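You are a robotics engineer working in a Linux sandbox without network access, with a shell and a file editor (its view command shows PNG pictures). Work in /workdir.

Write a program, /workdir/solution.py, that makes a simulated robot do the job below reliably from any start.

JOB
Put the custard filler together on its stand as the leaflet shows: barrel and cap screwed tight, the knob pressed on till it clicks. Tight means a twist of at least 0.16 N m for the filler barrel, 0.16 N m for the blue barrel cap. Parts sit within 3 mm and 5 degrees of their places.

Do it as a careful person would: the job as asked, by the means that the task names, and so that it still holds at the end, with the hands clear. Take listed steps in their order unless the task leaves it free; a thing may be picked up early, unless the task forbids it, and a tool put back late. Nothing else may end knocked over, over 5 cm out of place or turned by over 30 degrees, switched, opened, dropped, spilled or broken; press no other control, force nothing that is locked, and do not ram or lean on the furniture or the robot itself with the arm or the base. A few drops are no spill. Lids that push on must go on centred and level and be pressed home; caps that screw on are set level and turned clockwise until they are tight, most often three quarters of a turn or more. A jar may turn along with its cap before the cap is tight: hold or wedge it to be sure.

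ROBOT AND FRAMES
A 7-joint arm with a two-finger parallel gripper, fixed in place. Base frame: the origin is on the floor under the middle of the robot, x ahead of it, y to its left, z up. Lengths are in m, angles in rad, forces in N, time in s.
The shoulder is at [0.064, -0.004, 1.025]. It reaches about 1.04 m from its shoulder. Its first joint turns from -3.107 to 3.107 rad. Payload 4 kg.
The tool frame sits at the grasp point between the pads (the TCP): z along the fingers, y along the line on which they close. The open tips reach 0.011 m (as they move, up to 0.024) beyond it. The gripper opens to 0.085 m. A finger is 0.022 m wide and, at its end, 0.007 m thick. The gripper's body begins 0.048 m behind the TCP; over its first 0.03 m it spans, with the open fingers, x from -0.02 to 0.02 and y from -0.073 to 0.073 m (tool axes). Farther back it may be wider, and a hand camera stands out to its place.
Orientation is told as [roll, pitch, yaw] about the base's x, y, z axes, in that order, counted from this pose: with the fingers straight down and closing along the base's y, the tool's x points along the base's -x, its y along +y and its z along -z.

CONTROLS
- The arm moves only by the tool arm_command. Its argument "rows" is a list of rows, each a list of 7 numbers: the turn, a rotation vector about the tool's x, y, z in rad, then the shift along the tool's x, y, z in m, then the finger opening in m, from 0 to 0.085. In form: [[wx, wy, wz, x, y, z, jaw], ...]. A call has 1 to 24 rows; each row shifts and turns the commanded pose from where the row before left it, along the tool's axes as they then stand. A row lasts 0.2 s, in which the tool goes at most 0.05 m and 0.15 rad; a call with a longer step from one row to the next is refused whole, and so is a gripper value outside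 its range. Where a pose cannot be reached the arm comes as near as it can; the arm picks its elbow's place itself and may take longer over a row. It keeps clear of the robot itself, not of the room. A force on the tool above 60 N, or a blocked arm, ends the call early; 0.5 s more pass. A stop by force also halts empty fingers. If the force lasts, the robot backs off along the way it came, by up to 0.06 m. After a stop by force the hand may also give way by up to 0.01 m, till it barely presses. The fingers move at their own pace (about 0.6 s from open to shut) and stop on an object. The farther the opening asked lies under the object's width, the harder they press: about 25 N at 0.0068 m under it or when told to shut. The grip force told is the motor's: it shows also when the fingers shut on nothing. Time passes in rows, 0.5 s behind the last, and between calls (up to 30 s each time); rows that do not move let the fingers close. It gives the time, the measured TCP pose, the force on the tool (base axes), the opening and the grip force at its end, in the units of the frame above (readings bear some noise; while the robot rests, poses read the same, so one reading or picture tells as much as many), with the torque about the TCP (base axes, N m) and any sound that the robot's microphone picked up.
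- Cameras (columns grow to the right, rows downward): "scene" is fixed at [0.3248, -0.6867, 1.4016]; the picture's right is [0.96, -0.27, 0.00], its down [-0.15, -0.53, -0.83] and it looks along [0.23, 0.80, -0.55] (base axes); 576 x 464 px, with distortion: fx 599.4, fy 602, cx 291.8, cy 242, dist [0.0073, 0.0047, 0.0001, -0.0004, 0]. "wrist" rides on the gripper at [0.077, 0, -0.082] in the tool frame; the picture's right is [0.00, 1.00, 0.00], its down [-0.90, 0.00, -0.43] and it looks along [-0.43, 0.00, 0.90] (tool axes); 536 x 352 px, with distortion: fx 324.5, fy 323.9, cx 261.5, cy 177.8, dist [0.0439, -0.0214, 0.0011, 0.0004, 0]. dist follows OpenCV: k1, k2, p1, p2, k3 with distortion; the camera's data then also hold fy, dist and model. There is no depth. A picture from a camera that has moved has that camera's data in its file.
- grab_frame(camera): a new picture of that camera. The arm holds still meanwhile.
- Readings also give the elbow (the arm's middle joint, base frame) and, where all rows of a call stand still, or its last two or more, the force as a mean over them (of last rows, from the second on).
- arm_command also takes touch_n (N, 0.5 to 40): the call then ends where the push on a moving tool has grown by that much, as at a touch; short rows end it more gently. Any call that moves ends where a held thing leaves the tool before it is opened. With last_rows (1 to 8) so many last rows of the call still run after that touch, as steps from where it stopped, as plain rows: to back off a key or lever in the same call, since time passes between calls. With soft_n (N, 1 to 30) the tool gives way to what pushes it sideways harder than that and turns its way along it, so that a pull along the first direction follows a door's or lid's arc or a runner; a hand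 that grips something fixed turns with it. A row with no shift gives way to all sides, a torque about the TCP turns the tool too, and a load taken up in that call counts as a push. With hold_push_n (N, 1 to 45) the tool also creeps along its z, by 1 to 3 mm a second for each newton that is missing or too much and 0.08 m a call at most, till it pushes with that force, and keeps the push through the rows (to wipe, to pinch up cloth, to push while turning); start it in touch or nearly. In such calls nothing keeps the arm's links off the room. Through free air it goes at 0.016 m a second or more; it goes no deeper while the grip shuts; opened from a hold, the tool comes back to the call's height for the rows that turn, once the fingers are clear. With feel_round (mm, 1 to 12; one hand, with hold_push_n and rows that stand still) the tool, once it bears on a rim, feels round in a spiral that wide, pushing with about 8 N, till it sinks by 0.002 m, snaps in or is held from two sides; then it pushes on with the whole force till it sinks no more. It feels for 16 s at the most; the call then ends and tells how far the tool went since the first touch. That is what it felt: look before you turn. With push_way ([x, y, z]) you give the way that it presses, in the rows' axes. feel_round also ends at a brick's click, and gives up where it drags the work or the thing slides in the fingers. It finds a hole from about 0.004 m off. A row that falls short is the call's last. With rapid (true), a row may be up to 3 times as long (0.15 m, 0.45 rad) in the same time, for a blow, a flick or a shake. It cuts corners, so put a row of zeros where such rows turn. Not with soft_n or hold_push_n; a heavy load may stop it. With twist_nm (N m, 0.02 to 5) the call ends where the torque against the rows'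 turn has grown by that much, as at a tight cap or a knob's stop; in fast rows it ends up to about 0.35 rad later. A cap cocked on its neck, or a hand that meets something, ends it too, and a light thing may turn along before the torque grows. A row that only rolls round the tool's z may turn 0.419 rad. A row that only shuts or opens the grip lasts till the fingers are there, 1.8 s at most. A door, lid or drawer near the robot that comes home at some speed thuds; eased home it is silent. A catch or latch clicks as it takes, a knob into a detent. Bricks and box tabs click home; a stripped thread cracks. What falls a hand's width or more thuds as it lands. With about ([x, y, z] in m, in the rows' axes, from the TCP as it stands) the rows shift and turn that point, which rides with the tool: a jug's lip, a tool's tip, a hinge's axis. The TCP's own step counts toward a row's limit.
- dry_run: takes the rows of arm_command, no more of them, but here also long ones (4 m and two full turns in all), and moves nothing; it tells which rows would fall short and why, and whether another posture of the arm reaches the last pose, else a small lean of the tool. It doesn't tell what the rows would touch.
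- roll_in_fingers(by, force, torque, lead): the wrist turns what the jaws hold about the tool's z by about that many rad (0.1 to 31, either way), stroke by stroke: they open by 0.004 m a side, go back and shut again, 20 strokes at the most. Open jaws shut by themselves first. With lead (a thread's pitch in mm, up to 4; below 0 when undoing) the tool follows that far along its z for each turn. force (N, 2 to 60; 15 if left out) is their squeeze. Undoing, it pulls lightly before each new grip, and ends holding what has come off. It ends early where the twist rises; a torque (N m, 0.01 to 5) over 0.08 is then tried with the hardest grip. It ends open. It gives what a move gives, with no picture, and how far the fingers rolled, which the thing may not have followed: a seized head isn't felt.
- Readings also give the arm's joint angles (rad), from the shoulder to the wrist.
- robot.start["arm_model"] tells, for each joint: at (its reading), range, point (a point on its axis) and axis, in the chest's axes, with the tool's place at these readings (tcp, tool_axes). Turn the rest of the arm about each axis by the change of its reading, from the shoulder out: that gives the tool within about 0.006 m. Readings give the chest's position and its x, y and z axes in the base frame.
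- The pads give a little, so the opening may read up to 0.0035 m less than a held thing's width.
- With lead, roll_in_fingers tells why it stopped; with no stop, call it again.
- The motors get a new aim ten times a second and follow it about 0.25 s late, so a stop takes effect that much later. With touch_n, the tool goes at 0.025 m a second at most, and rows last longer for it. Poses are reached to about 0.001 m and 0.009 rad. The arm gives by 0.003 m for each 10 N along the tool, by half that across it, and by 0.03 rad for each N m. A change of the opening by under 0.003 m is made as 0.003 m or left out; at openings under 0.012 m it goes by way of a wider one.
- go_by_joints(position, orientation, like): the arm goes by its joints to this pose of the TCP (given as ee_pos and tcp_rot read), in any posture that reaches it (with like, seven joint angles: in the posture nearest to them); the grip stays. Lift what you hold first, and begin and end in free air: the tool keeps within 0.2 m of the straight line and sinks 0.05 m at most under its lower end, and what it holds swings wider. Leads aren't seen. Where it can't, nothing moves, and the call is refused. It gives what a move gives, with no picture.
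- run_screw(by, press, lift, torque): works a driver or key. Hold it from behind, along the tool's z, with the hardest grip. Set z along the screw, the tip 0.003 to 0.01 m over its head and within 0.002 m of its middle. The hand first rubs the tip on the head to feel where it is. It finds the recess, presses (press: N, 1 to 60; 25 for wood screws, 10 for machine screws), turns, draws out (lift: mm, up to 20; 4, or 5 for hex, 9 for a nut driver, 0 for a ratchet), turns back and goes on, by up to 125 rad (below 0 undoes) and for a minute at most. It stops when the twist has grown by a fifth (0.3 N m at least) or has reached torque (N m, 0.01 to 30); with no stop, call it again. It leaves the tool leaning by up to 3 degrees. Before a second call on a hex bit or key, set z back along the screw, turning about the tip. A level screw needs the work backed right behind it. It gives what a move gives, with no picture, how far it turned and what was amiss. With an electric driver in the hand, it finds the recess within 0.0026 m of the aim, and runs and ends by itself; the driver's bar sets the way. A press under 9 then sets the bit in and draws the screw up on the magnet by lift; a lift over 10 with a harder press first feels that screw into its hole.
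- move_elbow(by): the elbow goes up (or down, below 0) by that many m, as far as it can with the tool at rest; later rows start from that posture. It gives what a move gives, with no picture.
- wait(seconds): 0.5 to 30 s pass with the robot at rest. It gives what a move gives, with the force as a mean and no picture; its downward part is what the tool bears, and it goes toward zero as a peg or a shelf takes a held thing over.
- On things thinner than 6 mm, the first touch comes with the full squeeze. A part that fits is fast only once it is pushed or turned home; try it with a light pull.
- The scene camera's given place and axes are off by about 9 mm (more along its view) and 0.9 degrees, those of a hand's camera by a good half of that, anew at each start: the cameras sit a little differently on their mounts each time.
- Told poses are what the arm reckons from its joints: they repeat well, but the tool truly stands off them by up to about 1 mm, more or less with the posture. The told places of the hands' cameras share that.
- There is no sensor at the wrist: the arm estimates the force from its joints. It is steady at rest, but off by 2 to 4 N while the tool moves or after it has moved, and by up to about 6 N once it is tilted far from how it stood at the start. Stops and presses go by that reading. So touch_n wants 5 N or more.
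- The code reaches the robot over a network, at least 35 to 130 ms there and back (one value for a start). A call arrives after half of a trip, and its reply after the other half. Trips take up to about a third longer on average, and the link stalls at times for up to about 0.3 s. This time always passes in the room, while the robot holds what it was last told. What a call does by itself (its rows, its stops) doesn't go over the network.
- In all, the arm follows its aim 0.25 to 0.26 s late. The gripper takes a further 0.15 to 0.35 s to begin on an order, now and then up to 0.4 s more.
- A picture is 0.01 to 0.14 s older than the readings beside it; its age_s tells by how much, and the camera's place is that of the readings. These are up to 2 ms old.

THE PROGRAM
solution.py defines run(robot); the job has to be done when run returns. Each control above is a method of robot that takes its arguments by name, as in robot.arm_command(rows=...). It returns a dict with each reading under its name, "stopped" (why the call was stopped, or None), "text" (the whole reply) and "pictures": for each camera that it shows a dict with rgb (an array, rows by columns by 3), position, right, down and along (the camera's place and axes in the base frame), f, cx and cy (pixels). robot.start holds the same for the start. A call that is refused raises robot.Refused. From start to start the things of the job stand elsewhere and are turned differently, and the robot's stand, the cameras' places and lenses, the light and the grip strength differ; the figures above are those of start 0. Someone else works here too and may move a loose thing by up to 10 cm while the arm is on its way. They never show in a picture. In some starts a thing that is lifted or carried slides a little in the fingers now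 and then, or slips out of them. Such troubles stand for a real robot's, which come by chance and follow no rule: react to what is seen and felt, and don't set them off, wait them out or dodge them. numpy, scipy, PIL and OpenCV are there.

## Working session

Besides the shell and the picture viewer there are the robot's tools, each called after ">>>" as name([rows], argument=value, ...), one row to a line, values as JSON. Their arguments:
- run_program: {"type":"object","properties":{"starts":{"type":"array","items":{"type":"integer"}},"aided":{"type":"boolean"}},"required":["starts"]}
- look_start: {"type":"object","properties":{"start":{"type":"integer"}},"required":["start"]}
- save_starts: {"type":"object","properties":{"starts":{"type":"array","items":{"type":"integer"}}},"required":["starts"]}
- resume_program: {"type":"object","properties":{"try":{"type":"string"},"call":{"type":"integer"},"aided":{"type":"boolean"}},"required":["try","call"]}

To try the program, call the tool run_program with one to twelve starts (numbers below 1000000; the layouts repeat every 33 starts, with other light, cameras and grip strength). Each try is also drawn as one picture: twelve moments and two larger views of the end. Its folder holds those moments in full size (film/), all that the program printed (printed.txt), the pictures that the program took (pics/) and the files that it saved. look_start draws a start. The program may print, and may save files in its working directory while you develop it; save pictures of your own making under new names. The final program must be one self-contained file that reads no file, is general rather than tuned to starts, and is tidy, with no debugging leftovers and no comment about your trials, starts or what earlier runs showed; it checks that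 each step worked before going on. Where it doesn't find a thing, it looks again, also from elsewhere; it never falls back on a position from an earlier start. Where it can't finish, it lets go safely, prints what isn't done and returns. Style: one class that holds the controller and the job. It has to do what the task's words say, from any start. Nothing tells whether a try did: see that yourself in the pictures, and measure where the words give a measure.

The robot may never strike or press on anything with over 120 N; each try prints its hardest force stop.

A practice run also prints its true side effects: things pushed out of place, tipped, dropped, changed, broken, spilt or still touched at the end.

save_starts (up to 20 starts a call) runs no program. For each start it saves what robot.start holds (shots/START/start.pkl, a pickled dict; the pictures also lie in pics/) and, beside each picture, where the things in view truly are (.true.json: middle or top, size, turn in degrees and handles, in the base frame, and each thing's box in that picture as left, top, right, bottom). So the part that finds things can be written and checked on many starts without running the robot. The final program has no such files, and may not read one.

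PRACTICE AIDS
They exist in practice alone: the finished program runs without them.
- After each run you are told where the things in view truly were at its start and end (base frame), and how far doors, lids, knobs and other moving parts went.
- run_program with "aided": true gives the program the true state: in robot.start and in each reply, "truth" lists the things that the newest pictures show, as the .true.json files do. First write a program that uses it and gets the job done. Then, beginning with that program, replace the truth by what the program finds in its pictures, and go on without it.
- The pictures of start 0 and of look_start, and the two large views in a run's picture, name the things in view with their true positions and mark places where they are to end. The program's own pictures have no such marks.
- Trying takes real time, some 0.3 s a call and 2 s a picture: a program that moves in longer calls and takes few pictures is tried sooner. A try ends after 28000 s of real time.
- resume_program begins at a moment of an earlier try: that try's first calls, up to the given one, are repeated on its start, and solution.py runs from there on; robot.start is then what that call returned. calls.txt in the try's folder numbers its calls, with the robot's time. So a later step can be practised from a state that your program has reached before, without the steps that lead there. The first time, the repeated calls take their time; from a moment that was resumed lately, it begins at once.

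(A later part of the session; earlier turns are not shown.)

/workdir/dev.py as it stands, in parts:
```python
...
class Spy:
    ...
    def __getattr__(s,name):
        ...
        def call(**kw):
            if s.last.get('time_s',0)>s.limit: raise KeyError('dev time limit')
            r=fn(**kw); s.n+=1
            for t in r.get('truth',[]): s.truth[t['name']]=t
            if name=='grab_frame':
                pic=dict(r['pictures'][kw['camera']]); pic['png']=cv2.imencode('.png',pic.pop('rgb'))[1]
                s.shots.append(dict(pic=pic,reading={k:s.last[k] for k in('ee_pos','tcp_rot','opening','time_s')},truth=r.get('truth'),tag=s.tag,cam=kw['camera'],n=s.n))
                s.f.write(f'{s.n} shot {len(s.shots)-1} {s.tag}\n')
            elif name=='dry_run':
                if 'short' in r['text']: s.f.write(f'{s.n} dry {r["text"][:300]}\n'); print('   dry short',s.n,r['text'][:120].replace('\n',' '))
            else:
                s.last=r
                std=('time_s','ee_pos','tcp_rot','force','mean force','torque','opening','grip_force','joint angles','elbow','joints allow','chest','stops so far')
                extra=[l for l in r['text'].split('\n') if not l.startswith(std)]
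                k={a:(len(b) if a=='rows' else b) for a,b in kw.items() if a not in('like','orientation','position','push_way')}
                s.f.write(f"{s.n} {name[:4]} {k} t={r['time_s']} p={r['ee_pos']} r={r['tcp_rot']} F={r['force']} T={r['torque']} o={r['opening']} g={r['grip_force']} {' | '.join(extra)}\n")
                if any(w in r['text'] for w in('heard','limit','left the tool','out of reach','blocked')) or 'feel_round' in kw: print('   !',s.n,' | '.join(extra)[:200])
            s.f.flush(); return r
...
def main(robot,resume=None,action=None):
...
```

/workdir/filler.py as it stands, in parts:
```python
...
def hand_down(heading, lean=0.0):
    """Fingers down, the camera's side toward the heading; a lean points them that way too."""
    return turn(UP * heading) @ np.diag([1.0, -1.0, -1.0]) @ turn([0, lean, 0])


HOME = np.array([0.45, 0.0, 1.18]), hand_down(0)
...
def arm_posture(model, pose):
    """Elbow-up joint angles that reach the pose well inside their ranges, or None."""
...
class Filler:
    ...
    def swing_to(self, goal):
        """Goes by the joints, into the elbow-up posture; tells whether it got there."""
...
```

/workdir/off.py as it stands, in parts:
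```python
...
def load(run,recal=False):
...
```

>>> run_program(starts=[0,7,1,2,4,6,8,9,12,17,19,21], aided=true)

```text
start 0: the program ran to its end; ended at 1889 s after 3911 calls; force stops 0; side effects: none; picture: runs/018_start0/film.png
truly, at the start (base frame, m): brass nozzle middle [0.485, 0.175, 0.814], turned 57.0 degrees; green strainer middle [0.676, 0.321, 0.811], turned -14.0 degrees; piston rod middle [0.595, -0.208, 0.869], turned 35.0 degrees; red stop collar middle [0.667, -0.282, 0.813], turned -178.0 degrees; filler barrel middle [0.509, 0.074, 0.833], turned -130.0 degrees; blue barrel cap middle [0.543, 0.317, 0.816], turned 35.0 degrees; black push knob middle [0.61, -0.084, 0.823], turned -8.0 degrees
truly, at the end (base frame, m): brass nozzle middle [0.63, 0.03, 0.875], turned -65.0 degrees; green strainer middle [0.63, 0.03, 0.899], turned 66.0 degrees; piston rod middle [0.63, 0.03, 0.969], turned -135.0 degrees; red stop collar middle [0.631, 0.03, 0.995], turned -129.0 degrees; filler barrel middle [0.63, 0.03, 0.923], turned -39.0 degrees; blue barrel cap middle [0.63, 0.03, 0.969], turned 17.0 degrees; black push knob middle [0.63, 0.03, 1.034], turned 177.0 degrees; filler stand middle [0.63, 0.03, 0.847], turned -90.0 degrees; yellow prep board middle [0.63, 0.03, 0.823], turned -90.0 degrees

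start 7: the program ran to its end; ended at 1193 s after 728 calls; force stops 0; side effects: none; picture: runs/018_start7/film.png
truly, at the start (base frame, m): brass nozzle middle [0.712, 0.09, 0.833], turned -102.0 degrees; green strainer middle [0.62, 0.046, 0.813], turned -139.0 degrees; piston rod middle [0.622, -0.097, 0.869], turned 119.0 degrees; red stop collar middle [0.632, -0.252, 0.824], turned 78.0 degrees; filler barrel middle [0.763, 0.179, 0.833], turned -82.0 degrees; blue barrel cap middle [0.644, 0.203, 0.817], turned 7.0 degrees; black push knob middle [0.699, -0.224, 0.823], turned 61.0 degrees; filler stand middle [0.73, -0.02, 0.847], turned -90.0 degrees; yellow prep board middle [0.73, -0.02, 0.823], turned -90.0 degrees; empty sachet middle [0.802, 0.36, 0.8], its own corners [[0.777, 0.401, 0.8], [0.78, 0.318, 0.8], [0.825, 0.321, 0.8], [0.824, 0.401, 0.8]], 100% lying open
truly, at the end (base frame, m): brass nozzle middle [0.73, -0.02, 0.875], turned -89.0 degrees; green strainer middle [0.73, -0.02, 0.899], turned -110.0 degrees; piston rod middle [0.622, -0.097, 0.869], turned 119.0 degrees; red stop collar middle [0.632, -0.252, 0.824], turned 78.0 degrees; filler barrel middle [0.797, 0.218, 0.857], turned -96.0 degrees; blue barrel cap middle [0.644, 0.203, 0.817], turned 7.0 degrees; black push knob middle [0.699, -0.224, 0.823], turned 61.0 degrees; filler stand middle [0.73, -0.02, 0.847], turned -90.0 degrees

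start 1: the program ran to its end; ended at 1221 s after 710 calls; force stops 0; side effects: none; picture: runs/018_start1/film.png
truly, at the start (base frame, m): brass nozzle middle [0.576, -0.084, 0.833], turned -120.0 degrees; green strainer middle [0.662, 0.066, 0.813], turned -175.0 degrees; piston rod middle [0.659, -0.288, 0.869], turned 158.0 degrees; red stop collar middle [0.53, -0.211, 0.813], turned -91.0 degrees; filler barrel middle [0.761, 0.204, 0.833], turned -70.0 degrees; blue barrel cap middle [0.646, 0.152, 0.817], turned -112.0 degrees; black push knob middle [0.65, -0.213, 0.823], turned -38.0 degrees
truly, at the end (base frame, m): brass nozzle middle [0.681, -0.07, 0.875], turned 51.0 degrees; green strainer middle [0.681, -0.07, 0.899], turned -28.0 degrees; piston rod middle [0.681, -0.07, 0.969], turned -78.0 degrees; red stop collar middle [0.681, -0.07, 0.995], turned -105.0 degrees; filler barrel middle [0.681, -0.07, 0.923], turned -60.0 degrees; blue barrel cap middle [0.681, -0.07, 0.969], turned 33.0 degrees; black push knob middle [0.681, -0.07, 1.034], turned 121.0 degrees; filler stand middle [0.681, -0.07, 0.847], turned -90.0 degrees; yellow prep board middle [0.68, -0.07, 0.823], turned -90.0 degrees

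start 2: the program ran to its end; ended at 900 s after 507 calls; force stops 0; side effects: none; picture: runs/018_start2/film.png
truly, at the start (base frame, m): brass nozzle middle [0.534, 0.025, 0.814], turned -114.0 degrees; green strainer middle [0.682, 0.158, 0.813], turned 73.0 degrees; piston rod middle [0.563, -0.171, 0.869], turned 114.0 degrees; red stop collar middle [0.67, -0.279, 0.813], turned 10.0 degrees; filler barrel middle [0.57, 0.292, 0.833], turned -64.0 degrees; blue barrel cap middle [0.587, 0.185, 0.817], turned 124.0 degrees; black push knob middle [0.583, -0.044, 0.823], turned 98.0 degrees
truly, at the end (base frame, m): brass nozzle middle [0.68, 0.031, 0.875], turned -46.0 degrees; green strainer middle [0.679, 0.031, 0.899], turned 169.0 degrees; piston rod middle [0.68, 0.031, 0.969], turned -64.0 degrees; red stop collar middle [0.68, 0.03, 0.995], turned 86.0 degrees; filler barrel middle [0.68, 0.03, 0.923], turned -45.0 degrees; blue barrel cap middle [0.68, 0.03, 0.969], turned -80.0 degrees; black push knob middle [0.68, 0.031, 1.034], turned 88.0 degrees; filler stand middle [0.68, 0.03, 0.847], turned -90.0 degrees; yellow prep board middle [0.68, 0.03, 0.823], turned -90.0 degrees

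start 4: the program ran to its end; ended at 888 s after 529 calls; force stops 0; side effects: none; picture: runs/018_start4/film.png
truly, at the start (base frame, m): brass nozzle middle [0.633, 0.151, 0.833], turned 98.0 degrees; green strainer middle [0.45, 0.11, 0.811], turned -71.0 degrees; piston rod middle [0.467, 0.038, 0.869], turned -152.0 degrees; red stop collar middle [0.528, -0.291, 0.824], turned 40.0 degrees; filler barrel middle [0.621, 0.219, 0.833], turned -88.0 degrees; blue barrel cap middle [0.461, -0.095, 0.817], turned 25.0 degrees; black push knob middle [0.513, -0.225, 0.823], turned 16.0 degrees; empty sachet middle [0.652, 0.36, 0.8], its own corners [[0.627, 0.401, 0.8], [0.63, 0.318, 0.8], [0.675, 0.321, 0.8], [0.674, 0.402, 0.8]], 100% lying open; filler stand middle [0.58, -0.02, 0.847], turned -90.0 degrees; yellow prep board middle [0.58, -0.02, 0.823], turned -90.0 degrees; cracker sandwich middle [0.772, 0.298, 0.836], turned -180.0 degrees; cracker sandwich middle [0.776, 0.349, 0.858], turned 89.0 degrees
truly, at the end (base frame, m): brass nozzle middle [0.58, -0.021, 0.875], turned 118.0 degrees; green strainer middle [0.58, -0.021, 0.899], turned -129.0 degrees; piston rod middle [0.58, -0.02, 0.969], turned -119.0 degrees; red stop collar middle [0.58, -0.02, 0.995], turned 99.0 degrees; filler barrel middle [0.58, -0.02, 0.923], turned -98.0 degrees; blue barrel cap middle [0.58, -0.02, 0.969], turned 65.0 degrees; black push knob middle [0.58, -0.02, 1.034], turned 77.0 degrees; filler stand middle [0.58, -0.02, 0.847], turned -90.0 degrees; yellow prep board middle [0.58, -0.02, 0.823], turned -90.0 degrees

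start 6: the program ran to its end; ended at 1020 s after 585 calls; force stops 0; side effects: none; picture: runs/018_start6/film.png
truly, at the start (base frame, m): brass nozzle middle [0.646, 0.124, 0.833], turned 40.0 degrees; green strainer middle [0.554, 0.073, 0.812], turned 39.0 degrees; piston rod middle [0.727, -0.147, 0.869], turned -95.0 degrees; red stop collar middle [0.697, -0.263, 0.824], turned 146.0 degrees; filler barrel middle [0.721, 0.172, 0.833], turned -133.0 degrees; blue barrel cap middle [0.644, 0.266, 0.816], turned 144.0 degrees; black push knob middle [0.618, -0.293, 0.823], turned 73.0 degrees
truly, at the end (base frame, m): brass nozzle middle [0.681, -0.02, 0.875], turned 62.0 degrees; green strainer middle [0.681, -0.021, 0.899], turned -32.0 degrees; piston rod middle [0.681, -0.02, 0.969], turned -105.0 degrees; red stop collar middle [0.681, -0.02, 0.995], turned 166.0 degrees; filler barrel middle [0.681, -0.02, 0.923], turned 94.0 degrees; blue barrel cap middle [0.681, -0.02, 0.969], turned -15.0 degrees; black push knob middle [0.681, -0.02, 1.034], turned -107.0 degrees; filler stand middle [0.681, -0.02, 0.847], turned -90.0 degrees; yellow prep board middle [0.68, -0.02, 0.823], turned -90.0 degrees

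start 8: the program ran to its end; ended at 822 s after 477 calls; force stops 0; side effects: none; picture: runs/018_start8/film.png
truly, at the start (base frame, m): brass nozzle middle [0.717, 0.14, 0.833], turned 114.0 degrees; green strainer middle [0.573, -0.038, 0.813], turned -106.0 degrees; piston rod middle [0.584, 0.066, 0.869], turned -80.0 degrees; red stop collar middle [0.677, -0.258, 0.824], turned 100.0 degrees; filler barrel middle [0.721, 0.258, 0.833], turned -137.0 degrees; blue barrel cap middle [0.557, 0.154, 0.817], turned -9.0 degrees; black push knob middle [0.731, -0.182, 0.823], turned -52.0 degrees; filler stand middle [0.68, -0.02, 0.847], turned -90.0 degrees; yellow prep board middle [0.68, -0.02, 0.823], turned -90.0 degrees
truly, at the end (base frame, m): brass nozzle middle [0.68, -0.02, 0.875], turned 117.0 degrees; green strainer middle [0.68, -0.021, 0.899], turned -86.0 degrees; piston rod middle [0.68, -0.021, 0.969], turned -40.0 degrees; red stop collar middle [0.68, -0.021, 0.995], turned 140.0 degrees; filler barrel middle [0.68, -0.02, 0.923], turned -91.0 degrees; blue barrel cap middle [0.68, -0.02, 0.969], turned -80.0 degrees; black push knob middle [0.68, -0.021, 1.034], turned 68.0 degrees; filler stand middle [0.68, -0.02, 0.847], turned -90.0 degrees; yellow prep board middle [0.68, -0.02, 0.823], turned -90.0 degrees

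start 9: the program ran to its end; ended at 1158 s after 713 calls; force stops 0; side effects: none; picture: runs/018_start9/film.png
truly, at the start (base frame, m): brass nozzle middle [0.565, -0.034, 0.833], turned -126.0 degrees; green strainer middle [0.565, 0.133, 0.813], turned -129.0 degrees; piston rod middle [0.659, -0.116, 0.869], turned 24.0 degrees; red stop collar middle [0.732, -0.102, 0.824], turned 179.0 degrees; filler barrel middle [0.599, 0.226, 0.833], turned -42.0 degrees; blue barrel cap middle [0.634, 0.313, 0.817], turned -128.0 degrees; black push knob middle [0.644, -0.227, 0.823], turned -100.0 degrees; filler stand middle [0.68, 0.03, 0.847], turned -90.0 degrees
truly, at the end (base frame, m): brass nozzle middle [0.681, 0.031, 0.875], turned 55.0 degrees; green strainer middle [0.682, 0.031, 0.899], turned 31.0 degrees; piston rod middle [0.681, 0.03, 0.969], turned -170.0 degrees; red stop collar middle [0.682, 0.03, 0.995], turned -34.0 degrees; filler barrel middle [0.681, 0.03, 0.923], turned -129.0 degrees; blue barrel cap middle [0.681, 0.03, 0.969], turned -149.0 degrees; black push knob middle [0.681, 0.03, 1.034], turned 81.0 degrees; filler stand middle [0.681, 0.03, 0.847], turned -90.0 degrees; yellow prep board middle [0.681, 0.03, 0.823], turned -90.0 degrees

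start 12: the program ran to its end; ended at 920 s after 487 calls; force stops 0; side effects: none; picture: runs/018_start12/film.png
truly, at the start (base frame, m): brass nozzle middle [0.501, 0.269, 0.825], turned -4.0 degrees; green strainer middle [0.501, 0.03, 0.811], turned 164.0 degrees; piston rod middle [0.522, -0.074, 0.869], turned -130.0 degrees; red stop collar middle [0.709, -0.237, 0.824], turned -168.0 degrees; filler barrel middle [0.639, 0.188, 0.833], turned -116.0 degrees; blue barrel cap middle [0.67, 0.32, 0.815], turned -10.0 degrees; black push knob middle [0.503, -0.162, 0.822], turned 26.0 degrees
truly, at the end (base frame, m): brass nozzle middle [0.631, 0.03, 0.875], turned 115.0 degrees; green strainer middle [0.631, 0.03, 0.899], turned -122.0 degrees; piston rod middle [0.631, 0.03, 0.969], turned 54.0 degrees; red stop collar middle [0.631, 0.03, 0.995], turned -18.0 degrees; filler barrel middle [0.631, 0.03, 0.923], turned -71.0 degrees; blue barrel cap middle [0.631, 0.03, 0.969], turned -20.0 degrees; black push knob middle [0.631, 0.03, 1.034], turned 94.0 degrees; filler stand middle [0.631, 0.03, 0.847], turned -90.0 degrees; yellow prep board middle [0.63, 0.03, 0.823], turned -90.0 degrees

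start 17: the program ran to its end; ended at 915 s after 519 calls; force stops 0; side effects: none; picture: runs/018_start17/film.png
truly, at the start (base frame, m): brass nozzle middle [0.545, 0.155, 0.833], turned 15.0 degrees; green strainer middle [0.617, 0.173, 0.813], turned -153.0 degrees; piston rod middle [0.687, -0.348, 0.813], turned 9.0 degrees; red stop collar middle [0.544, -0.048, 0.824], turned -66.0 degrees; filler barrel middle [0.711, 0.277, 0.833], turned -125.0 degrees; blue barrel cap middle [0.507, 0.312, 0.814], turned 166.0 degrees; black push knob middle [0.607, -0.258, 0.821], turned -47.0 degrees; filler stand middle [0.63, 0.03, 0.847], turned -90.0 degrees
truly, at the end (base frame, m): brass nozzle middle [0.63, 0.031, 0.875], turned 174.0 degrees; green strainer middle [0.63, 0.031, 0.899], turned -24.0 degrees; piston rod middle [0.631, 0.03, 0.969], turned -94.0 degrees; red stop collar middle [0.631, 0.03, 0.995], turned 24.0 degrees; filler barrel middle [0.63, 0.03, 0.923], turned -60.0 degrees; blue barrel cap middle [0.63, 0.03, 0.969], turned -79.0 degrees; black push knob middle [0.631, 0.03, 1.034], turned 111.0 degrees; filler stand middle [0.63, 0.03, 0.847], turned -90.0 degrees; yellow prep board middle [0.63, 0.03, 0.823], turned -90.0 degrees

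start 19: the program ran to its end; ended at 996 s after 561 calls; force stops 0; side effects: none; picture: runs/018_start19/film.png
truly, at the start (base frame, m): brass nozzle middle [0.452, -0.03, 0.825], turned -35.0 degrees; green strainer middle [0.607, 0.125, 0.813], turned 83.0 degrees; piston rod middle [0.61, -0.437, 0.813], turned -2.0 degrees; red stop collar middle [0.494, -0.235, 0.824], turned 54.0 degrees; filler barrel middle [0.53, 0.252, 0.829], turned -50.0 degrees; blue barrel cap middle [0.466, 0.198, 0.815], turned -170.0 degrees; black push knob middle [0.561, -0.207, 0.823], turned -4.0 degrees; filler stand middle [0.58, -0.07, 0.847], turned -90.0 degrees; yellow prep board middle [0.58, -0.07, 0.823], turned -90.0 degrees
truly, at the end (base frame, m): brass nozzle middle [0.581, -0.07, 0.875], turned 74.0 degrees; green strainer middle [0.581, -0.071, 0.899], turned -128.0 degrees; piston rod middle [0.58, -0.07, 0.969], turned -151.0 degrees; red stop collar middle [0.581, -0.07, 0.995], turned -116.0 degrees; filler barrel middle [0.581, -0.07, 0.923], turned -151.0 degrees; blue barrel cap middle [0.581, -0.07, 0.969], turned -70.0 degrees; black push knob middle [0.58, -0.07, 1.034], turned 176.0 degrees; filler stand middle [0.581, -0.07, 0.847], turned -90.0 degrees; yellow prep board middle [0.58, -0.07, 0.823], turned -90.0 degrees

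start 21: the program ran to its end; ended at 904 s after 503 calls; force stops 0; side effects: none; picture: runs/018_start21/film.png
truly, at the start (base frame, m): brass nozzle middle [0.676, 0.234, 0.814], turned -165.0 degrees; green strainer middle [0.464, -0.128, 0.813], turned -72.0 degrees; piston rod middle [0.478, -0.205, 0.869], turned -77.0 degrees; red stop collar middle [0.649, -0.323, 0.824], turned 109.0 degrees; filler barrel middle [0.439, 0.062, 0.83], turned 117.0 degrees; blue barrel cap middle [0.485, 0.131, 0.817], turned 51.0 degrees; black push knob middle [0.513, -0.3, 0.823], turned 51.0 degrees; filler stand middle [0.58, -0.07, 0.847], turned -90.0 degrees; yellow prep board middle [0.58, -0.07, 0.823], turned -90.0 degrees
truly, at the end (base frame, m): brass nozzle middle [0.581, -0.071, 0.875], turned -147.0 degrees; green strainer middle [0.581, -0.07, 0.899], turned 108.0 degrees; piston rod middle [0.58, -0.07, 0.969], turned 111.0 degrees; red stop collar middle [0.581, -0.07, 0.995], turned -61.0 degrees; filler barrel middle [0.581, -0.07, 0.923], turned -18.0 degrees; blue barrel cap middle [0.581, -0.07, 0.97], turned -159.0 degrees; black push knob middle [0.58, -0.07, 1.034], turned -119.0 degrees; filler stand middle [0.581, -0.07, 0.847], turned -90.0 degrees; yellow prep board middle [0.58, -0.07, 0.823], turned -90.0 degrees
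```

```bash
cd /workdir; for r in runs/018_*; do echo "== $r $(tail -1 $r/log.txt)"; grep -h "Setback\|Error\|stand is not\| ! " $r/log.txt | cut -c1-150 | sort | uniq -c | sort -rn | head -12; done
```

```text
== runs/018_start0 real 7222 s, cpu 441 s
      6 Setback: no free way to the nozzle.
      1 Setback: the strainer slipped out of the fingers.
      1 Setback: the strainer cannot be put there as it is held.
      1 Setback: the knob is no longer where it was.
      1    ! 3892 heard: snap
      1    ! 3320 stopped in row 7: the held thing left the tool; the commanded pose is now the measured one
== runs/018_start1 real 3841 s, cpu 190 s
      3 Setback: the barrel is not where it seemed to be.
      1 Setback: the fingers missed the strainer.
      1 Setback: the collar slipped out of the fingers.
      1    ! 696 heard: snap
      1    ! 591 stopped in row 9: the held thing left the tool; the commanded pose is now the measured one
== runs/018_start12 real 3047 s, cpu 107 s
      1    ! 473 heard: snap
== runs/018_start17 real 3254 s, cpu 100 s
      1    ! 505 heard: snap
== runs/018_start19 real 3094 s, cpu 102 s
      1    ! 547 heard: snap | stopped in row 14: the force on the tool changed by as much as was asked; the commanded pose now lies on the row's line, as far
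== runs/018_start2 real 2942 s, cpu 103 s
      1    ! 493 heard: snap
== runs/018_start21 real 2902 s, cpu 99 s
      1    ! 489 heard: snap | stopped in row 14: the force on the tool changed by as much as was asked; the commanded pose now lies on the row's line, as far
== runs/018_start4 real 3016 s, cpu 106 s
      1    ! 515 heard: snap | stopped in row 14: the force on the tool changed by as much as was asked; the commanded pose now lies on the row's line, as far
== runs/018_start6 real 3624 s, cpu 130 s
      1 Setback: the barrel is no longer where it was.
      1    ! 571 heard: snap
== runs/018_start7 real 3197 s, cpu 331 s
      9 Setback: the barrel is not to be seen.
      4 Setback: the barrel is not where it seemed to be.
      1 Setback: the nozzle slipped out of the fingers.
      1 Setback: the barrel is no longer where it was.
      1    ! 196 stopped in row 5: the held thing left the tool; the commanded pose is now the measured one
== runs/018_start8 real 2584 s, cpu 99 s
      1    ! 463 heard: snap
== runs/018_start9 real 3779 s, cpu 125 s
      1 Setback: the knob is no longer where it was.
      1 Setback: the barrel is not tight.
      1    ! 699 heard: snap
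```

```bash
cd /workdir; cut -c1-190 runs/018_start7/log.txt | head -90
```

```text
0 t0 free hand None
48 t67   stand nec d[-0.1  0.3  0. ] 0.0d s0.59 [0.1 0.6]
48 t67 found noz 1.7mm,2d, str 0.5mm,0d, bar 1.2mm,1d, pis 0.6mm,0d, cap 0.4mm,3d, col 0.8mm,1d, kno 0.7mm,2d board [ 0.73 -0.02] 0.0 0.0 stand [ 0.73  -0.019]
60 t112   search bar 1.3mm,1d 0.83 s0.69 1.6s 3
60 t112   search noz 0.7mm,1d 0.81 s0.72 1.1s 3
60 t112 located bar 1.3mm,1d
60 t112 NO grip barrel 4 0.4s
60 t112 grip barrel goals 20 lean 105 tilt 14 head 37 foot [-63.107   0.     -1.911] open 72 1.4s
65 t122   reach bar d[0.  0.3 0. ] 0.0d s0.10
Setback: the barrel is no longer where it was.
65 t122 free hand None
97 t161   stand nec d[-0.4 -0.2  0. ] 0.0d s0.54 [-0.3  0.4]
113 t200   stand nec d[ 0.4 -0.   0. ] 0.0d s0.59 [0.1 0.3]
113 t200 found noz 1.5mm,1d, str 0.7mm,2d, bar 1.5mm,1d, pis 0.7mm,0d, cap 0.6mm,3d, col 7.2mm,1d !!, kno 1.2mm,1d board [ 0.732 -0.022] 0.0 0.0 stand [ 0.73 -0.02]
125 t214   search bar 1.3mm,1d 0.83 s0.70 2.7s 3
125 t214   search cap 0.6mm,0d 0.85 s0.80 2.2s 3
125 t214   search noz 1.2mm,0d 0.80 s0.61 2.5s 3
125 t214 located bar 1.3mm,1d
125 t214 NO grip barrel 4 0.5s
125 t214 grip barrel goals 20 lean 90 tilt 1 head 19 foot [-26.     -0.      7.999] open 72 2.4s
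131 t234   reach bar d[-0.3 -0.2  0. ] 0.0d s0.69
138 t244   held ['bar d[0.3 0.1 0.3] 0.3d s0.70'] 0.2 bar 1.4mm,1d
155 t265   search bar 1.1mm,0d 0.80 s0.29 2.4s 3
155 t265 located bar 1.1mm,0d
155 t265 grip barrel goals 4 lean 55 tilt 40 head -72 foot [-53.518  -0.     52.472] open 72 1.2s
162 t281   reach bar d[0.2 1.1 0. ] 0.0d s0.53
170 t293   held ['bar d[ 0.2 -0.3 -0.1] 0.6d s0.46'] 0.1 bar 0.9mm,0d
174 t301 ===== nozzle
187 t316   search noz 0.7mm,1d 0.80 s0.76 3.2s 3
187 t316 located noz 0.3mm,0d
187 t316 grip nozzle goals 1 lean 8 tilt 8 head -90 foot [-5.567 -0.    53.364] open 61 0.4s
193 t327   reach noz d[-0.1 -0.1  0. ] 0.0d s0.77
   ! 196 stopped in row 5: the held thing left the tool; the commanded pose is now the measured one
Setback: the nozzle slipped out of the fingers.
196 t331 free hand None
228 t371   stand nec d[-0.2  0.1  0. ] 0.0d s0.56 [-0.1  0.5]
228 t371 found noz 1.5mm,1d, str 0.7mm,0d, bar 753.1mm,97d !!, pis 0.7mm,0d, cap 0.4mm,3d, col 9.6mm,1d !!, kno 1.3mm,2d board [ 0.73 -0.02] 0.0 0.0 stand [ 0.73 -0.02]
228 t371 ===== nozzle
240 t403   search noz 1.3mm,1d 0.85 s0.79 2.4s 3
240 t403 located noz 0.9mm,0d
240 t403 grip nozzle goals 1 lean 8 tilt 8 head -80 foot [-5.567  0.    53.364] open 61 0.2s
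247 t418   reach noz d[ 0.1 -0.2  0. ] 0.0d s0.78
255 t426   held ['noz d[-0.1  0.7 -2. ] 2.1d s0.24'] 0.2 noz 0.2mm,-1d
255 t426   stand nec d[-0.2 -0.1  0. ] 0.0d s0.56 [-0.2  0.4]
259 t435   lower nozzle True [-0.1  0.3  2.1] 2 calls
270 t448 check nozzle -1.0 ['noz d[ 0.2  0.3 -1. ] 0.0d s0.77', 'noz d[ 0.2  0.3 -5.5] 0.0d s0.77', 'noz d[ 0.4  0.2 -1.9] 0.0d s0.36', 'noz d[ 0.   0.1 -0. ] 0.2d s0.77'] ([0.73, -0.02, 0.8
270 t448 ===== strainer
282 t461   search str 0.4mm,1d 0.96 s0.80 2.7s 3
282 t461 located str 0.7mm,0d
282 t461 grip strainer goals 1 lean 8 tilt 8 head -100 foot [-0.765  0.    26.7  ] open 61 0.7s
288 t472   reach str d[-0.2 -0.3  0. ] 0.0d s0.78
296 t480   held ['str d[ 0.6 -0.3  1.6] 3.3d s0.77'] 0.1 str 0.3mm,0d
296 t480   stand noz d[0.2 0.  0. ] 0.0d s0.65 [0.  0.6]
300 t487   lower strainer True [ 0.1  0.1 -0.2] 2 calls
311 t500 check strainer -0.5 ['str d[-0.   0.3 -0.5] 0.0d s0.73', 'str d[-0.   0.3 -5. ] 0.0d s0.73', 'str d[-0.2  0.6  0.9] 0.0d s0.36', 'str d[-0.  -0.  -0.1] 1.3d s0.76'] ([0.73, -0.02, 0
311 t500 ===== barrel
323 t517   search bar 662.1mm,24d !! 0.29 s0.12 4.0s 3
Setback: the barrel is not where it seemed to be.
323 t517 free hand None
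354 t557   stand str d[-0.4  0.1  0. ] 0.0d s0.71 [-0.4  0.9]
354 t557 found bar NONE, pis 0.7mm,0d, cap 0.7mm,3d, col 0.8mm,1d, kno 1.1mm,2d board [ 0.732 -0.022] 0.0 0.0 stand [ 0.73  -0.019]
354 t557 ===== barrel
Setback: the barrel is not to be seen.
354 t557 free hand None
385 t612   stand str d[-0.1  0.1  0. ] 0.0d s0.73 [-0.5  1. ]
385 t612 found bar NONE, pis 0.8mm,0d, cap 0.5mm,3d, col 11.6mm,1d !!, kno 1.0mm,2d board [ 0.73 -0.02] 0.0 0.0 stand [ 0.73  -0.019]
385 t612 ===== barrel
Setback: the barrel is not to be seen.
385 t612 free hand None
416 t663   stand str d[-0.2 -0.   0. ] 0.0d s0.69 [-0.7  0.9]
416 t663 found bar NONE, pis 1.0mm,0d, cap 0.4mm,4d, col 0.9mm,1d, kno 1.2mm,2d board [ 0.732 -0.022] 0.0 0.0 stand [ 0.729 -0.019]
416 t663 ===== barrel
Setback: the barrel is not to be seen.
416 t663 free hand None
447 t714   stand str d[ 0.3 -0.1  0. ] 0.0d s0.75 [-0.3  0.9]
447 t714 found bar NONE, pis 0.5mm,0d, cap 0.4mm,3d, col 0.6mm,0d, kno 1.0mm,2d board [ 0.73 -0.02] 0.0 0.0 stand [ 0.73  -0.019]
447 t714 ===== barrel
Setback: the barrel is not to be seen.
447 t714 free hand None
478 t761   stand str d[0.1 0.  0. ] 0.0d s0.75 [-0.3  0.9]
478 t761 found bar NONE, pis 0.5mm,0d, cap 0.7mm,4d, col 0.7mm,1d, kno 0.8mm,1d board [ 0.732 -0.022] 0.0 0.0 stand [ 0.73  -0.019]
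478 t761 ===== barrel
Setback: the barrel is not to be seen.
478 t761 free hand None
509 t810   stand str d[-0.3  0.1  0. ] 0.0d s0.71 [-0.6  0.9]
509 t810 found bar NONE, pis 0.9mm,0d, cap 0.4mm,3d, col 1.3mm,1d, kno 1.1mm,2d board [ 0.73 -0.02] 0.0 0.0 stand [ 0.729 -0.019]
509 t810 ===== barrel
Setback: the barrel is not to be seen.
509 t810 free hand None
540 t863   stand str d[ 0.1 -0.   0. ] 0.0d s0.71 [-0.5  0.9]
```

```bash
cd /workdir; grep -v "dry short" runs/018_start0/log.txt | cut -c1-190 | head -120; grep -c "dry short" runs/018_start0/log.txt; grep "dry" runs/018_start0/calls.log | cut -d' ' -f2- | cut -c1-200 | sed 's/[0-9.]\+/N/g' | sort | uniq -c | sort -rn | head -5
```

```text
0 t0 free hand None
32 t42   stand nec d[-0.   3.7  0. ] 0.0d s0.60 [-0.1 -0.3]
32 t42 found noz 0.6mm,2d, str 0.6mm,1d, bar 1.0mm,0d, pis 0.2mm,0d, cap 0.5mm,1d, col 1.2mm,-1d, kno 0.2mm,2d board [0.63 0.03] 0.0 0.0 stand [0.63 0.03]
44 t85   search bar 0.9mm,1d 0.89 s0.77 6.2s 3
44 t85   search noz 1.0mm,1d 0.68 s0.63 2.9s 3
44 t85 located bar 0.9mm,1d
44 t85 grip barrel goals 4 lean 65 tilt 32 head -36 foot [-59.212  -0.     47.11 ] open 72 12.6s
51 t104   reach bar d[-0.   0.7  0. ] 0.0d s0.60
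59 t114   held ['bar d[ 0.9 -0.1 -1.5] 0.5d s0.53'] 0.3 bar 0.6mm,-1d
63 t123 ===== nozzle
269 t156   search noz 0.8mm,1d 0.72 s0.62 2.2s 3
269 t156 located noz 0.8mm,1d
269 t156 grip nozzle goals 1 lean 24 tilt 45 head 167 foot [-16.269   0.     53.295] open 61 1.9s
277 t156   reach noz d[-0.3  0.5 -1.1] 0.3d s0.62
Setback: no free way to the nozzle.
277 t156 free hand None
343 t192   stand nec d[-0.1 -0.2  0. ] 0.0d s0.54 [-0.1 -0.5]
843 t224   stand nec d[-0.1  0.3  0. ] 0.0d s0.61 [-0.2 -0.3]
843 t224 found noz 0.8mm,2d, str 2.5mm,-1d, bar 0.4mm,0d, pis 0.5mm,0d, cap 0.8mm,-0d, col 1.3mm,-2d, kno 0.5mm,2d board [0.628 0.028] 0.0 0.0 stand [0.63 0.03]
843 t224 ===== nozzle
1047 t291   search noz 0.6mm,1d 0.72 s0.61 2.4s 3
1047 t291 located noz 0.6mm,1d
1047 t291 grip nozzle goals 1 lean 24 tilt 45 head 168 foot [-16.269  -0.     53.295] open 61 2.2s
1055 t291   reach noz d[-0.1 -0.3  0.4] 1.0d s0.61
Setback: no free way to the nozzle.
1055 t291 free hand None
1149 t327   stand nec d[ 0.3 -0.2  0. ] 0.0d s0.56 [ 0.1 -0.5]
1149 t327 found noz 1.0mm,2d, str 0.9mm,0d, bar 0.3mm,0d, pis 0.9mm,0d, cap 4.7mm,1d !!, col 5.2mm,-4d !!, kno 0.6mm,3d board [0.63 0.03] 0.0 0.0 stand [0.63 0.03]
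1149 t327 ===== nozzle
1353 t370   search noz 0.4mm,1d 0.72 s0.60 1.6s 3
1353 t370 located noz 0.4mm,1d
1353 t370 grip nozzle goals 1 lean 24 tilt 45 head 168 foot [-16.269  -0.     53.295] open 61 1.1s
1361 t370   reach noz d[-0.2  0.1  0.6] 1.0d s0.60
Setback: no free way to the nozzle.
1361 t370 free hand None
1435 t407   stand nec d[ 0.  -0.1  0. ] 0.0d s0.53 [ 0.1 -0.6]
1935 t431   stand nec d[-0.5  0.2  0. ] 0.0d s0.62 [-0.3 -0.4]
1935 t431 found noz 2.3mm,3d, str 1.7mm,-0d, bar 0.5mm,0d, pis 1.0mm,0d, cap 1.1mm,-1d, col 3.0mm,-2d !!, kno 0.5mm,2d board [0.628 0.032] 0.0 0.0 stand [0.63 0.03]
1935 t431 ===== nozzle
2139 t498   search noz 0.6mm,1d 0.73 s0.62 1.8s 3
2139 t498 located noz 0.6mm,1d
2139 t498 grip nozzle goals 1 lean 24 tilt 45 head 168 foot [-16.269   0.     53.295] open 61 1.6s
2147 t498   reach noz d[-0.3 -0.3  1.9] 2.5d s0.62
Setback: no free way to the nozzle.
2147 t498 free hand None
2205 t535   stand nec d[0.3 0.1 0. ] 0.0d s0.61 [-0.  -0.3]
2205 t535 found noz 0.9mm,1d, str 2.2mm,-0d, bar 0.3mm,0d, pis 0.8mm,0d, cap 1.0mm,-0d, col 1.2mm,-2d, kno 0.5mm,3d board [0.63 0.03] 0.0 0.0 stand [0.63 0.03]
2205 t535 ===== nozzle
2409 t582   search noz 0.6mm,1d 0.73 s0.64 1.3s 3
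2409 t582 located noz 0.6mm,1d
2409 t582 grip nozzle goals 1 lean 24 tilt 45 head 168 foot [-16.269   0.     53.295] open 61 1.1s
2417 t582   reach noz d[-0.   0.1  0.4] 0.8d s0.64
Setback: no free way to the nozzle.
2417 t582 free hand None
2511 t615   stand nec d[-0.1 -0.2  0. ] 0.0d s0.54 [-0.1 -0.5]
3011 t638   stand nec d[-0.2  0.1  0. ] 0.0d s0.58 [-0.3 -0.3]
3011 t638 found noz 0.8mm,2d, str 0.5mm,0d, bar 0.2mm,0d, pis 0.3mm,0d, cap 3.8mm,1d !!, col 4.0mm,-4d !!, kno 0.5mm,2d board [0.628 0.032] 0.0 0.0 stand [0.63 0.03]
3011 t638 ===== nozzle
3215 t705   search noz 0.7mm,1d 0.72 s0.62 2.6s 3
3215 t705 located noz 0.7mm,1d
3215 t705 grip nozzle goals 1 lean 24 tilt 45 head 168 foot [-16.269   0.     53.295] open 61 1.7s
3223 t705   reach noz d[0.2 0.1 0.2] 1.0d s0.62
Setback: no free way to the nozzle.
3223 t705 free hand None
3254 t759   stand nec d[0.1 0.  0. ] 0.0d s0.57 [-0.2 -0.3]
3254 t759 found noz 0.9mm,3d, str 0.7mm,0d, bar 0.3mm,0d, pis 0.3mm,0d, cap 3.2mm,1d !!, col 1.4mm,-3d, kno 0.2mm,2d board [0.63 0.03] 0.0 0.0 stand [0.63 0.03]
3254 t759 ===== nozzle
3266 t793   search noz 0.6mm,1d 0.71 s0.61 2.6s 3
3266 t793 located noz 0.6mm,1d
3266 t793 grip nozzle goals 1 lean 24 tilt 45 head 168 foot [-16.269   0.     53.295] open 61 1.6s
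3272 t806   reach noz d[0.1 0.4 0. ] 0.0d s0.78
3281 t818   held ['noz d[0.3 1.9 3.9] 4.3d s0.69'] 0.2 noz 0.7mm,-1d
3281 t818   stand nec d[-0.4  0.3  0. ] 0.0d s0.53 [-0.4 -0.2]
3285 t826   lower nozzle True [ 0.1 -0.3  3.7] 2 calls
3296 t839 check nozzle -0.0 ['noz d[ 0.  -0.8 -0. ] 0.0d s0.78', 'noz d[ 0.  -0.8 -4.5] 0.0d s0.77', 'noz d[ 0.3  0.2 -3.2] 0.0d s0.35', 'noz d[-0.2  0.   0. ] 0.5d s0.78'] ([0.63, 0.029, 0.
3296 t839 ===== strainer
3308 t855   search str 0.6mm,0d 0.95 s0.77 2.8s 3
3308 t855 located str 0.6mm,0d
3308 t855 grip strainer goals 1 lean 16 tilt 8 head 63 foot [-1.516 -0.    24.541] open 61 3.9s
3314 t870   reach str d[-0.   0.2  0. ] 0.0d s0.70
   ! 3320 stopped in row 7: the held thing left the tool; the commanded pose is now the measured one
Setback: the strainer slipped out of the fingers.
3320 t878 free hand None
3352 t915   stand noz d[-0.1 -0.4  0. ] 0.0d s0.66 [-0.5 -1. ]
3352 t915 found str 0.3mm,-2d, bar 0.3mm,0d, pis 0.5mm,0d, cap 4.0mm,2d !!, col 0.9mm,-1d, kno 0.5mm,3d board [0.628 0.032] 0.0 0.0 stand [0.63  0.029]
3352 t915 ===== strainer
3360 t950 check strainer None ['str d[ 0.3  0.2 -1. ] 0.0d s0.36', 'str d[ 0.3  0.2 -5.5] 0.0d s0.36', 'str d[-0.4  0.6  1.6] 0.0d s0.22', 'str d[ 0.  -0.1  0.7] 4.5d s0.39'] ([0.606, 0.128,
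3372 t963   search str 0.4mm,-0d 0.85 s0.59 3.3s 3
3372 t963 located str 0.4mm,-0d
3372 t963 NO grip strainer 1 0.2s
3372 t963 NO grip strainer 44 1.2s
3372 t963 grip strainer goals 20 lean 145 tilt 35 head 110 foot [ 1.845 -0.    18.248] open 61 2.3s
3381 t985   reach str d[ 0.1 -0.6  0. ] 0.0d s0.55
3389 t998   held ['str d[-0.4  0.8 -0.3] 1.1d s0.70'] 0.1 str 1.2mm,-0d
3406 t1019   search str 0.8mm,-0d 0.91 s0.77 1.0s 3
3406 t1019 located str 0.8mm,-0d
3406 t1019 NO grip strainer 1 0.2s
3406 t1019 grip strainer goals 44 lean -55 tilt 35 head 108 foot [ 4.505  0.    22.408] open 61 5.6s
3412 t1034   reach str d[-0.3  0.   0. ] 0.0d s0.61
Setback: the strainer cannot be put there as it is held.
3415 t1038 free hand strainer
3419 t1043   held ['str d[3.6 5.9 1.7] 1.0d s0.67'] 0.5 str 0.4mm,-0d
3456 t1091   stand noz d[ 0.1 -0.1  0. ] 0.0d s0.67 [-0.4 -1.1]
3456 t1091 found str 0.4mm,1d, bar 0.6mm,0d, pis 0.4mm,0d, cap 0.6mm,-0d, col 1.6mm,-3d, kno 0.4mm,3d board [0.63 0.03] 0.0 0.0 stand [0.63  0.029]
3456 t1091 ===== strainer
3464 t1114 check strainer None ['str d[ 0.4  0.2 -1.1] 0.0d s0.33', 'str d[ 0.4  0.2 -5.6] 0.0d s0.32', 'str d[-0.3  0.5  2.3] 0.0d s0.24', 'str d[ 0.1 -0.   0.3] 4.3d s0.38'] ([0.545, 0.2, 
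3476 t1128   search str 0.5mm,1d 0.97 s0.82 2.4s 3
3476 t1128 located str 0.6mm,0d
3476 t1128 grip strainer goals 1 lean 0 tilt 0 head -80 foot [ 0.     0.    24.754] open 61 0.5s
3482 t1137   reach str d[ 0.3 -0.   0. ] 0.0d s0.81
3490 t1148   held ['str d[ 0.1 -0.1 -0.2] 3.8d s0.75'] 0.7 str 0.3mm,0d
3490 t1148   stand noz d[-0.   0.4  0. ] 0.0d s0.69 [-0.4 -0.9]
3494 t1155   lower strainer True [-0.1 -0.1 -0.6] 2 calls
3505 t1168 check strainer 0.1 ['str d[-0.1 -0.3  0.1] 0.0d s0.67', 'str d[-0.1 -0.3 -4.4] 0.0d s0.69', 'str d[-0.4 -0.2  1.2] 0.0d s0.33', 'str d[-0.1 -0.   0.1] 1.4d s0.70'] ([0.63, 0.029, 
3505 t1168 ===== barrel
3517 t1181   search bar 0.3mm,0d 0.67 s0.51 3.7s 3
3517 t1181   search pis 1.0mm,0d 0.75 s0.76 1.7s 3
3517 t1181   search kno 0.9mm,2d 0.68 s0.58 1.7s 3
3517 t1181 located bar 0.3mm,0d
3517 t1181 grip barrel goals 1 lean 0 tilt 0 head -110 foot [ 0.     0.    87.999] open 72 0.3s
2928
    822 dry would fall short: row N, N, N, N (row N: joint N, N at its end (N is at the shoulder); short by N m and N rad; another posture of the arm reaches the last pose)
    666 dry would fall short: row N, N, N (row N: joint N, N at its end (N is at the shoulder); short by N m and N rad; another posture of the arm reaches the last pose)
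    434 dry would fall short: row N, N, N, N (row N: joint N at its end (N is at the shoulder); short by N m and N rad; another posture of the arm reaches the last pose)
    354 dry would fall short: row N, N (row N: joint N, N at its end (N is at the shoulder); short by N m and N rad; another posture of the arm reaches the last pose)
    292 dry would fall short: row N, N, N (row N: joint N at its end (N is at the shoulder); short by N m and N rad; another posture of the arm reaches the last pose)
```

```bash
cd /workdir; python - <<'E'
import pickle
D=pickle.load(open('runs/018_start0/shots.pkl','rb')); print(D['start']['arm_model']['range'], D['start']['text'][:1500])
E
awk '$1>=59 && $1<=345' runs/018_start0/calls.log | awk '{ if ($2=="dry") {c++; if (c%50==1) print} else print }' | cut -c1-230 | head -70; head -c 1500 runs/018_start0/calls.txt
```

```text
[[-3.05433, 3.05433], [-2.19911, 2.19911], [-3.05433, 3.05433], [0.03491, 2.53073], [-3.05433, 3.05433], [-2.04204, 2.04204], [-3.05433, 3.05433]] time_s: 0.0
ee_pos: [0.355, 0.2922, 1.0968]
tcp_rot: [0.0, 0.0, 0.0]
force: [0.0, 0.0, 0.0]
torque: [0.0, 0.0, 0.0]
opening: 0.0852
grip_force: 0.0
joint angles: [0.768, 0.244, -0.01, 1.412, 0.002, 1.485, 2.361]
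elbow: [0.1371, 0.0669, 1.433]
chest position: [0.0001, 0.0001, 1.0248]
chest axes: [[1.0, 0.0, 0.0], [0.0, 1.0, 0.0], [0.0, 0.0, 1.0]]
59 shot 12 reach barrel
60 arm_ {'rows': 2} t=116.6 p=[0.664, -0.1441, 0.8964] r=[0.0, 1.135, 2.794] F=[0.5, 2.1, -0.4] T=[-0.29, 0.05, -0.47] o=0.05 g=20.4 
61 arm_ {'rows': 12, 'touch_n': 6} t=119.6 p=[0.664, -0.1448, 0.8822] r=[-0.012, 1.141, 2.782] F=[-0.8, 1.8, 4.5] T=[-0.22, 0.09, -0.16] o=0.05 g=20.4 
62 arm_ {'rows': 1} t=121.2 p=[0.6639, -0.1448, 0.8822] r=[-0.012, 1.141, 2.782] F=[-0.4, 1.9, 0.8] T=[-0.26, 0.09, -0.17] o=0.0664 g=0.1 
63 arm_ {'rows': 5} t=122.8 p=[0.6636, -0.1448, 0.9298] r=[-0.014, 1.141, 2.782] F=[1.0, 2.5, -1.1] T=[-0.09, 0.08, -0.39] o=0.0664 g=0.1 
65 arm_ {'rows': 2} t=123.8 p=[0.6637, -0.1435, 0.9802] r=[-0.012, 1.142, 2.784] F=[-0.2, 4.1, -1.7] T=[-0.22, -0.13, -0.53] o=0.0664 g=0.1 
66 arm_ {'rows': 1} t=124.8 p=[0.6633, -0.1445, 0.9792] r=[-0.012, 1.142, 2.784] F=[0.8, 5.0, -2.0] T=[-0.33, -0.08, -0.72] o=0.0852 g=0.1 
67 arm_ {'rows': 19} t=129.8 p=[0.4855, 0.1683, 0.9082] r=[0.005, 0.005, 1.587] F=[-0.7, 0.3, 2.6] T=[0.04, -0.07, 0.1] o=0.0852 g=0.1 
68 wait {'seconds': 0.5} t=130.8 p=[0.4859, 0.1679, 0.908] r=[0.005, 0.005, 1.588] F=[-0.4, -0.2, 2.5] T=[0.09, -0.03, 0.09] o=0.0852 g=0.1 
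69 shot 13 locate nozzle
71 arm_ {'rows': 15} t=134.7 p=[0.4922, 0.1761, 0.908] r=[0.004, 0.0, -2.796] F=[0.3, -0.3, -0.6] T=[-0.05, 0.0, -0.05] o=0.0852 g=0.0 
72 wait {'seconds': 0.5} t=135.7 p=[0.4926, 0.1763, 0.908] r=[0.004, 0.0, -2.798] F=[0.1, 0.0, -0.8] T=[-0.12, -0.02, -0.03] o=0.0852 g=0.0 
73 shot 14 locate nozzle
74 dry would fall short: row 3, 4, 5 (row 3: joint 6, 7 at its end (1 is at the shoulder); short by 0.0 m and 0.175 rad; another posture of the arm reaches the last pose)
124 dry would fall short: row 4, 5, 6 (row 4: joint 6, 7 at its end (1 is at the shoulder); short by 0.007 m and 0.489 rad; another posture of the arm reaches the last pose)
174 dry would fall short: row 4, 5 (row 4: joint 6, 7 at its end (1 is at the shoulder); short by 0.014 m and 0.506 rad; another posture of the arm reaches the last pose)
224 dry would fall short: row 3, 4, 5 (row 3: joint 6, 7 at its end (1 is at the shoulder); short by 0.006 m and 0.157 rad; another posture of the arm reaches the last pose)
267 arm_ {'rows': 14} t=154.5 p=[0.4513, 0.1686, 0.9007] r=[0.389, 0.107, -1.475] F=[0.8, 0.4, 1.0] T=[-0.02, 0.14, 0.14] o=0.0852 g=0.1 
268 wait {'seconds': 0.5} t=155.5 p=[0.4514, 0.1687, 0.9009] r=[0.389, 0.104, -1.478] F=[0.9, 0.5, 1.2] T=[-0.04, 0.16, 0.14] o=0.0852 g=0.0 
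269 shot 15 locate nozzle
279 arm_ {'rows': 16} t=164.2 p=[0.4506, -0.0008, 1.1804] r=[-0.004, -0.002, -3.136] F=[-1.9, 1.1, 0.3] T=[-0.14, -0.21, 0.04] o=0.0852 g=0.1 
280 dry would fall short: row 3, 4, 5, 6 (row 3: joint 6, 7 at its end (1 is at the shoulder); short by 0.03 m and 0.367 rad; another posture of the arm reaches the last pose)
321 arm_ {'rows': 11} t=171.2 p=[0.57, 0.2276, 1.0842] r=[-0.002, 0.345, -2.082] F=[0.8, 0.3, 2.7] T=[-0.15, 0.07, 0.18] o=0.0852 g=0.0 
322 wait {'seconds': 0.5} t=172.2 p=[0.5698, 0.2268, 1.0844] r=[-0.002, 0.346, -2.084] F=[0.9, 0.4, 2.6] T=[-0.13, 0.07, 0.19] o=0.0852 g=0.1 
323 shot 16 survey
325 arm_ {'rows': 14} t=175.8 p=[0.6156, 0.2982, 1.0853] r=[-0.002, 0.298, 2.902] F=[0.5, 0.1, 0.7] T=[-0.1, 0.1, 0.15] o=0.0852 g=0.0 
326 wait {'seconds': 0.5} t=176.9 p=[0.6156, 0.2981, 1.0852] r=[-0.002, 0.298, 2.904] F=[0.6, 0.1, 1.0] T=[-0.09, 0.11, 0.14] o=0.0852 g=0.1 
327 shot 17 survey
329 arm_ {'rows': 7} t=179.1 p=[0.549, 0.0443, 1.0776] r=[-0.007, 0.55, 2.906] F=[0.8, -0.1, -0.2] T=[-0.05, 0.26, 0.02] o=0.0852 g=0.1 
330 wait {'seconds': 0.5} t=180.1 p=[0.5491, 0.0441, 1.0776] r=[-0.004, 0.548, 2.904] F=[0.5, 0.0, -0.1] T=[-0.07, 0.21, 0.03] o=0.0852 g=0.1 
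331 shot 18 survey
333 arm_ {'rows': 9} t=182.7 p=[0.6149, -0.2715, 1.0842] r=[-0.007, 0.295, 2.904] F=[-0.8, 1.3, -0.3] T=[0.05, 0.1, -0.17] o=0.0852 g=0.0 
334 wait {'seconds': 0.5} t=183.7 p=[0.6148, -0.2718, 1.085] r=[-0.004, 0.298, 2.903] F=[-1.2, 1.0, -0.3] T=[0.11, 0.04, -0.11] o=0.0852 g=0.0 
335 shot 19 survey
337 arm_ {'rows': 14} t=187.3 p=[0.609, -0.2123, 1.0854] r=[-0.003, 0.358, 1.597] F=[0.2, 0.8, 1.1] T=[-0.05, 0.05, -0.08] o=0.0852 g=0.0 
338 wait {'seconds': 0.5} t=188.4 p=[0.6092, -0.2123, 1.0849] r=[-0.002, 0.356, 1.601] F=[0.3, 0.7, 1.1] T=[-0.04, 0.04, -0.07] o=0.0852 g=0.0 
339 shot 20 survey
341 arm_ {'rows': 11} t=191.4 p=[0.5817, 0.0136, 1.0833] r=[0.002, 0.202, 0.506] F=[0.2, -0.6, 1.4] T=[0.2, 0.08, -0.01] o=0.0852 g=0.0 
342 wait {'seconds': 0.5} t=192.5 p=[0.5817, 0.0137, 1.0833] r=[0.002, 0.202, 0.506] F=[0.3, -0.4, 1.7] T=[0.17, 0.06, 0.01] o=0.0852 g=0.1 
343 shot 21 survey
345 arm_ {'rows': 7} t=213.7 p=[0.6271, 0.0251, 0.9755] r=[0.002, -0.002, 1.087] F=[-1.2, 0.5, 1.1] T=[-0.07, -0.17, 0.01] o=0.0852 g=0.1 
1 7.5 s go_by_joints
2 8.9 s arm_command
3 10.0 s wait
4 10.0 s grab_frame
5 10.6 s dry_run
6 16.0 s arm_command
7 17.0 s wait
8 17.1 s grab_frame
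9 17.2 s dry_run
10 20.1 s arm_command
11 21.1 s wait
12 21.2 s grab_frame
13 21.4 s dry_run
14 24.7 s arm_command
15 25.8 s wait
16 25.8 s grab_frame
17 25.9 s dry_run
18 28.6 s arm_command
19 29.7 s wait
20 29.7 s grab_frame
21 29.9 s dry_run
22 32.0 s arm_command
23 33.1 s wait
24 33.1 s grab_frame
25 33.3 s dry_run
26 37.4 s arm_command
27 38.4 s wait
28 38.5 s grab_frame
29 38.6 s dry_run
30 41.4 s arm_command
31 42.4 s wait
32 42.5 s grab_frame
33 72.5 s dry_run
34 74.6 s arm_command
35 75.6 s wait
36 75.7 s grab_frame
37 75.9 s dry_run
38 79.5 s arm_command
39 80.5 s wait
40 80.5 s grab_frame
41 80.7 s dry_run
42 84.2 s arm_command
43 85.3 s wait
44 85.3 s grab_frame
45 92.6 s dry_run
46 93.8 s arm_command
47 99.1 s arm_command
48 99.9 s arm_command
49 100.9 s wait
50 100.9 s grab_frame
51 104.2 s arm_command
52 105.4 s arm_command
53 106.4 s wait
54 108.1 s arm_command
55 108.4 s dry_run
56 111.7 s arm_command
57 113.1 s arm_command
58 114.1 s wait
59 114.2 s grab_frame
60 116.6 s arm_command
61 119.6 s arm_command
62 121.2 s arm_command
63 122.8 s arm_command
64 122.9 s dry_run
65 123.8 s arm_command
66 124.8 s arm_command
67 129.8 s arm_command
68 130.8 s wait
69 130.8 s grab_frame
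70 131.0 s dry_run
71 134.7 s arm_command
72 135.7 s wait
73 135.7 s grab_frame
74 135.8 s dry_run
75 135.9 s dry_run
76 136.0 s dry_run
77 13
```

```bash
cd /workdir; python - <<'E'
s=open('dev.py').read()
s=s.replace("            r=fn(**kw); s.n+=1\n","""            try: r=fn(**kw)
            except s.Refused as e:
                print('   ! refused',s.n,name,str(e)[:300]); s.f.write(f'- refused {name} {e}\\n'); raise
            s.n+=1
""").replace("""g={r['grip_force']} {""","""g={r['grip_force']} J={np.round(r.get('joint angles',[]),2).tolist()} {""")
s=s.replace("if 'short' in r['text']: s.f.write","if 'short' in r['text']: s.f.write").replace("; print('   dry short',s.n,r['text'][:120].replace('\\n',' '))","")
open('dev.py','w').write(s)
E
sed -n '276,283p' runs/018_start0/calls.txt
cat > solution.py <<'E'
import sys; sys.path.insert(0,'/workdir')
import dev
from filler import *
def act(c,D):
    print(c.reading['text']); print(arm_posture(c.arm,HOME))
    print(c.swing_to(HOME), c.reading['joint angles'])
    for goal in [(np.array([0.45,0,1.18]),hand_down(h)) for h in (1.5,-1.5,3)]+[(np.array(p),hand_down(0)) for p in ([0.35,0.29,1.1],[0.5,0,1.3],[0.6,0,1.1])]:
        c.aim=c.hand
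        ok=c.swing_to(goal); print(goal[0],ok,c.reading['joint angles'])
        if ok: break
def run(robot): dev.main(robot,resume=('018_start0',279),action=act)
E
```

```text
276 160.2 s dry_run
277 160.3 s dry_run
278 160.4 s dry_run
279 164.2 s arm_command
280 164.4 s dry_run
281 164.5 s dry_run
282 164.5 s dry_run
283 164.6 s dry_run
```

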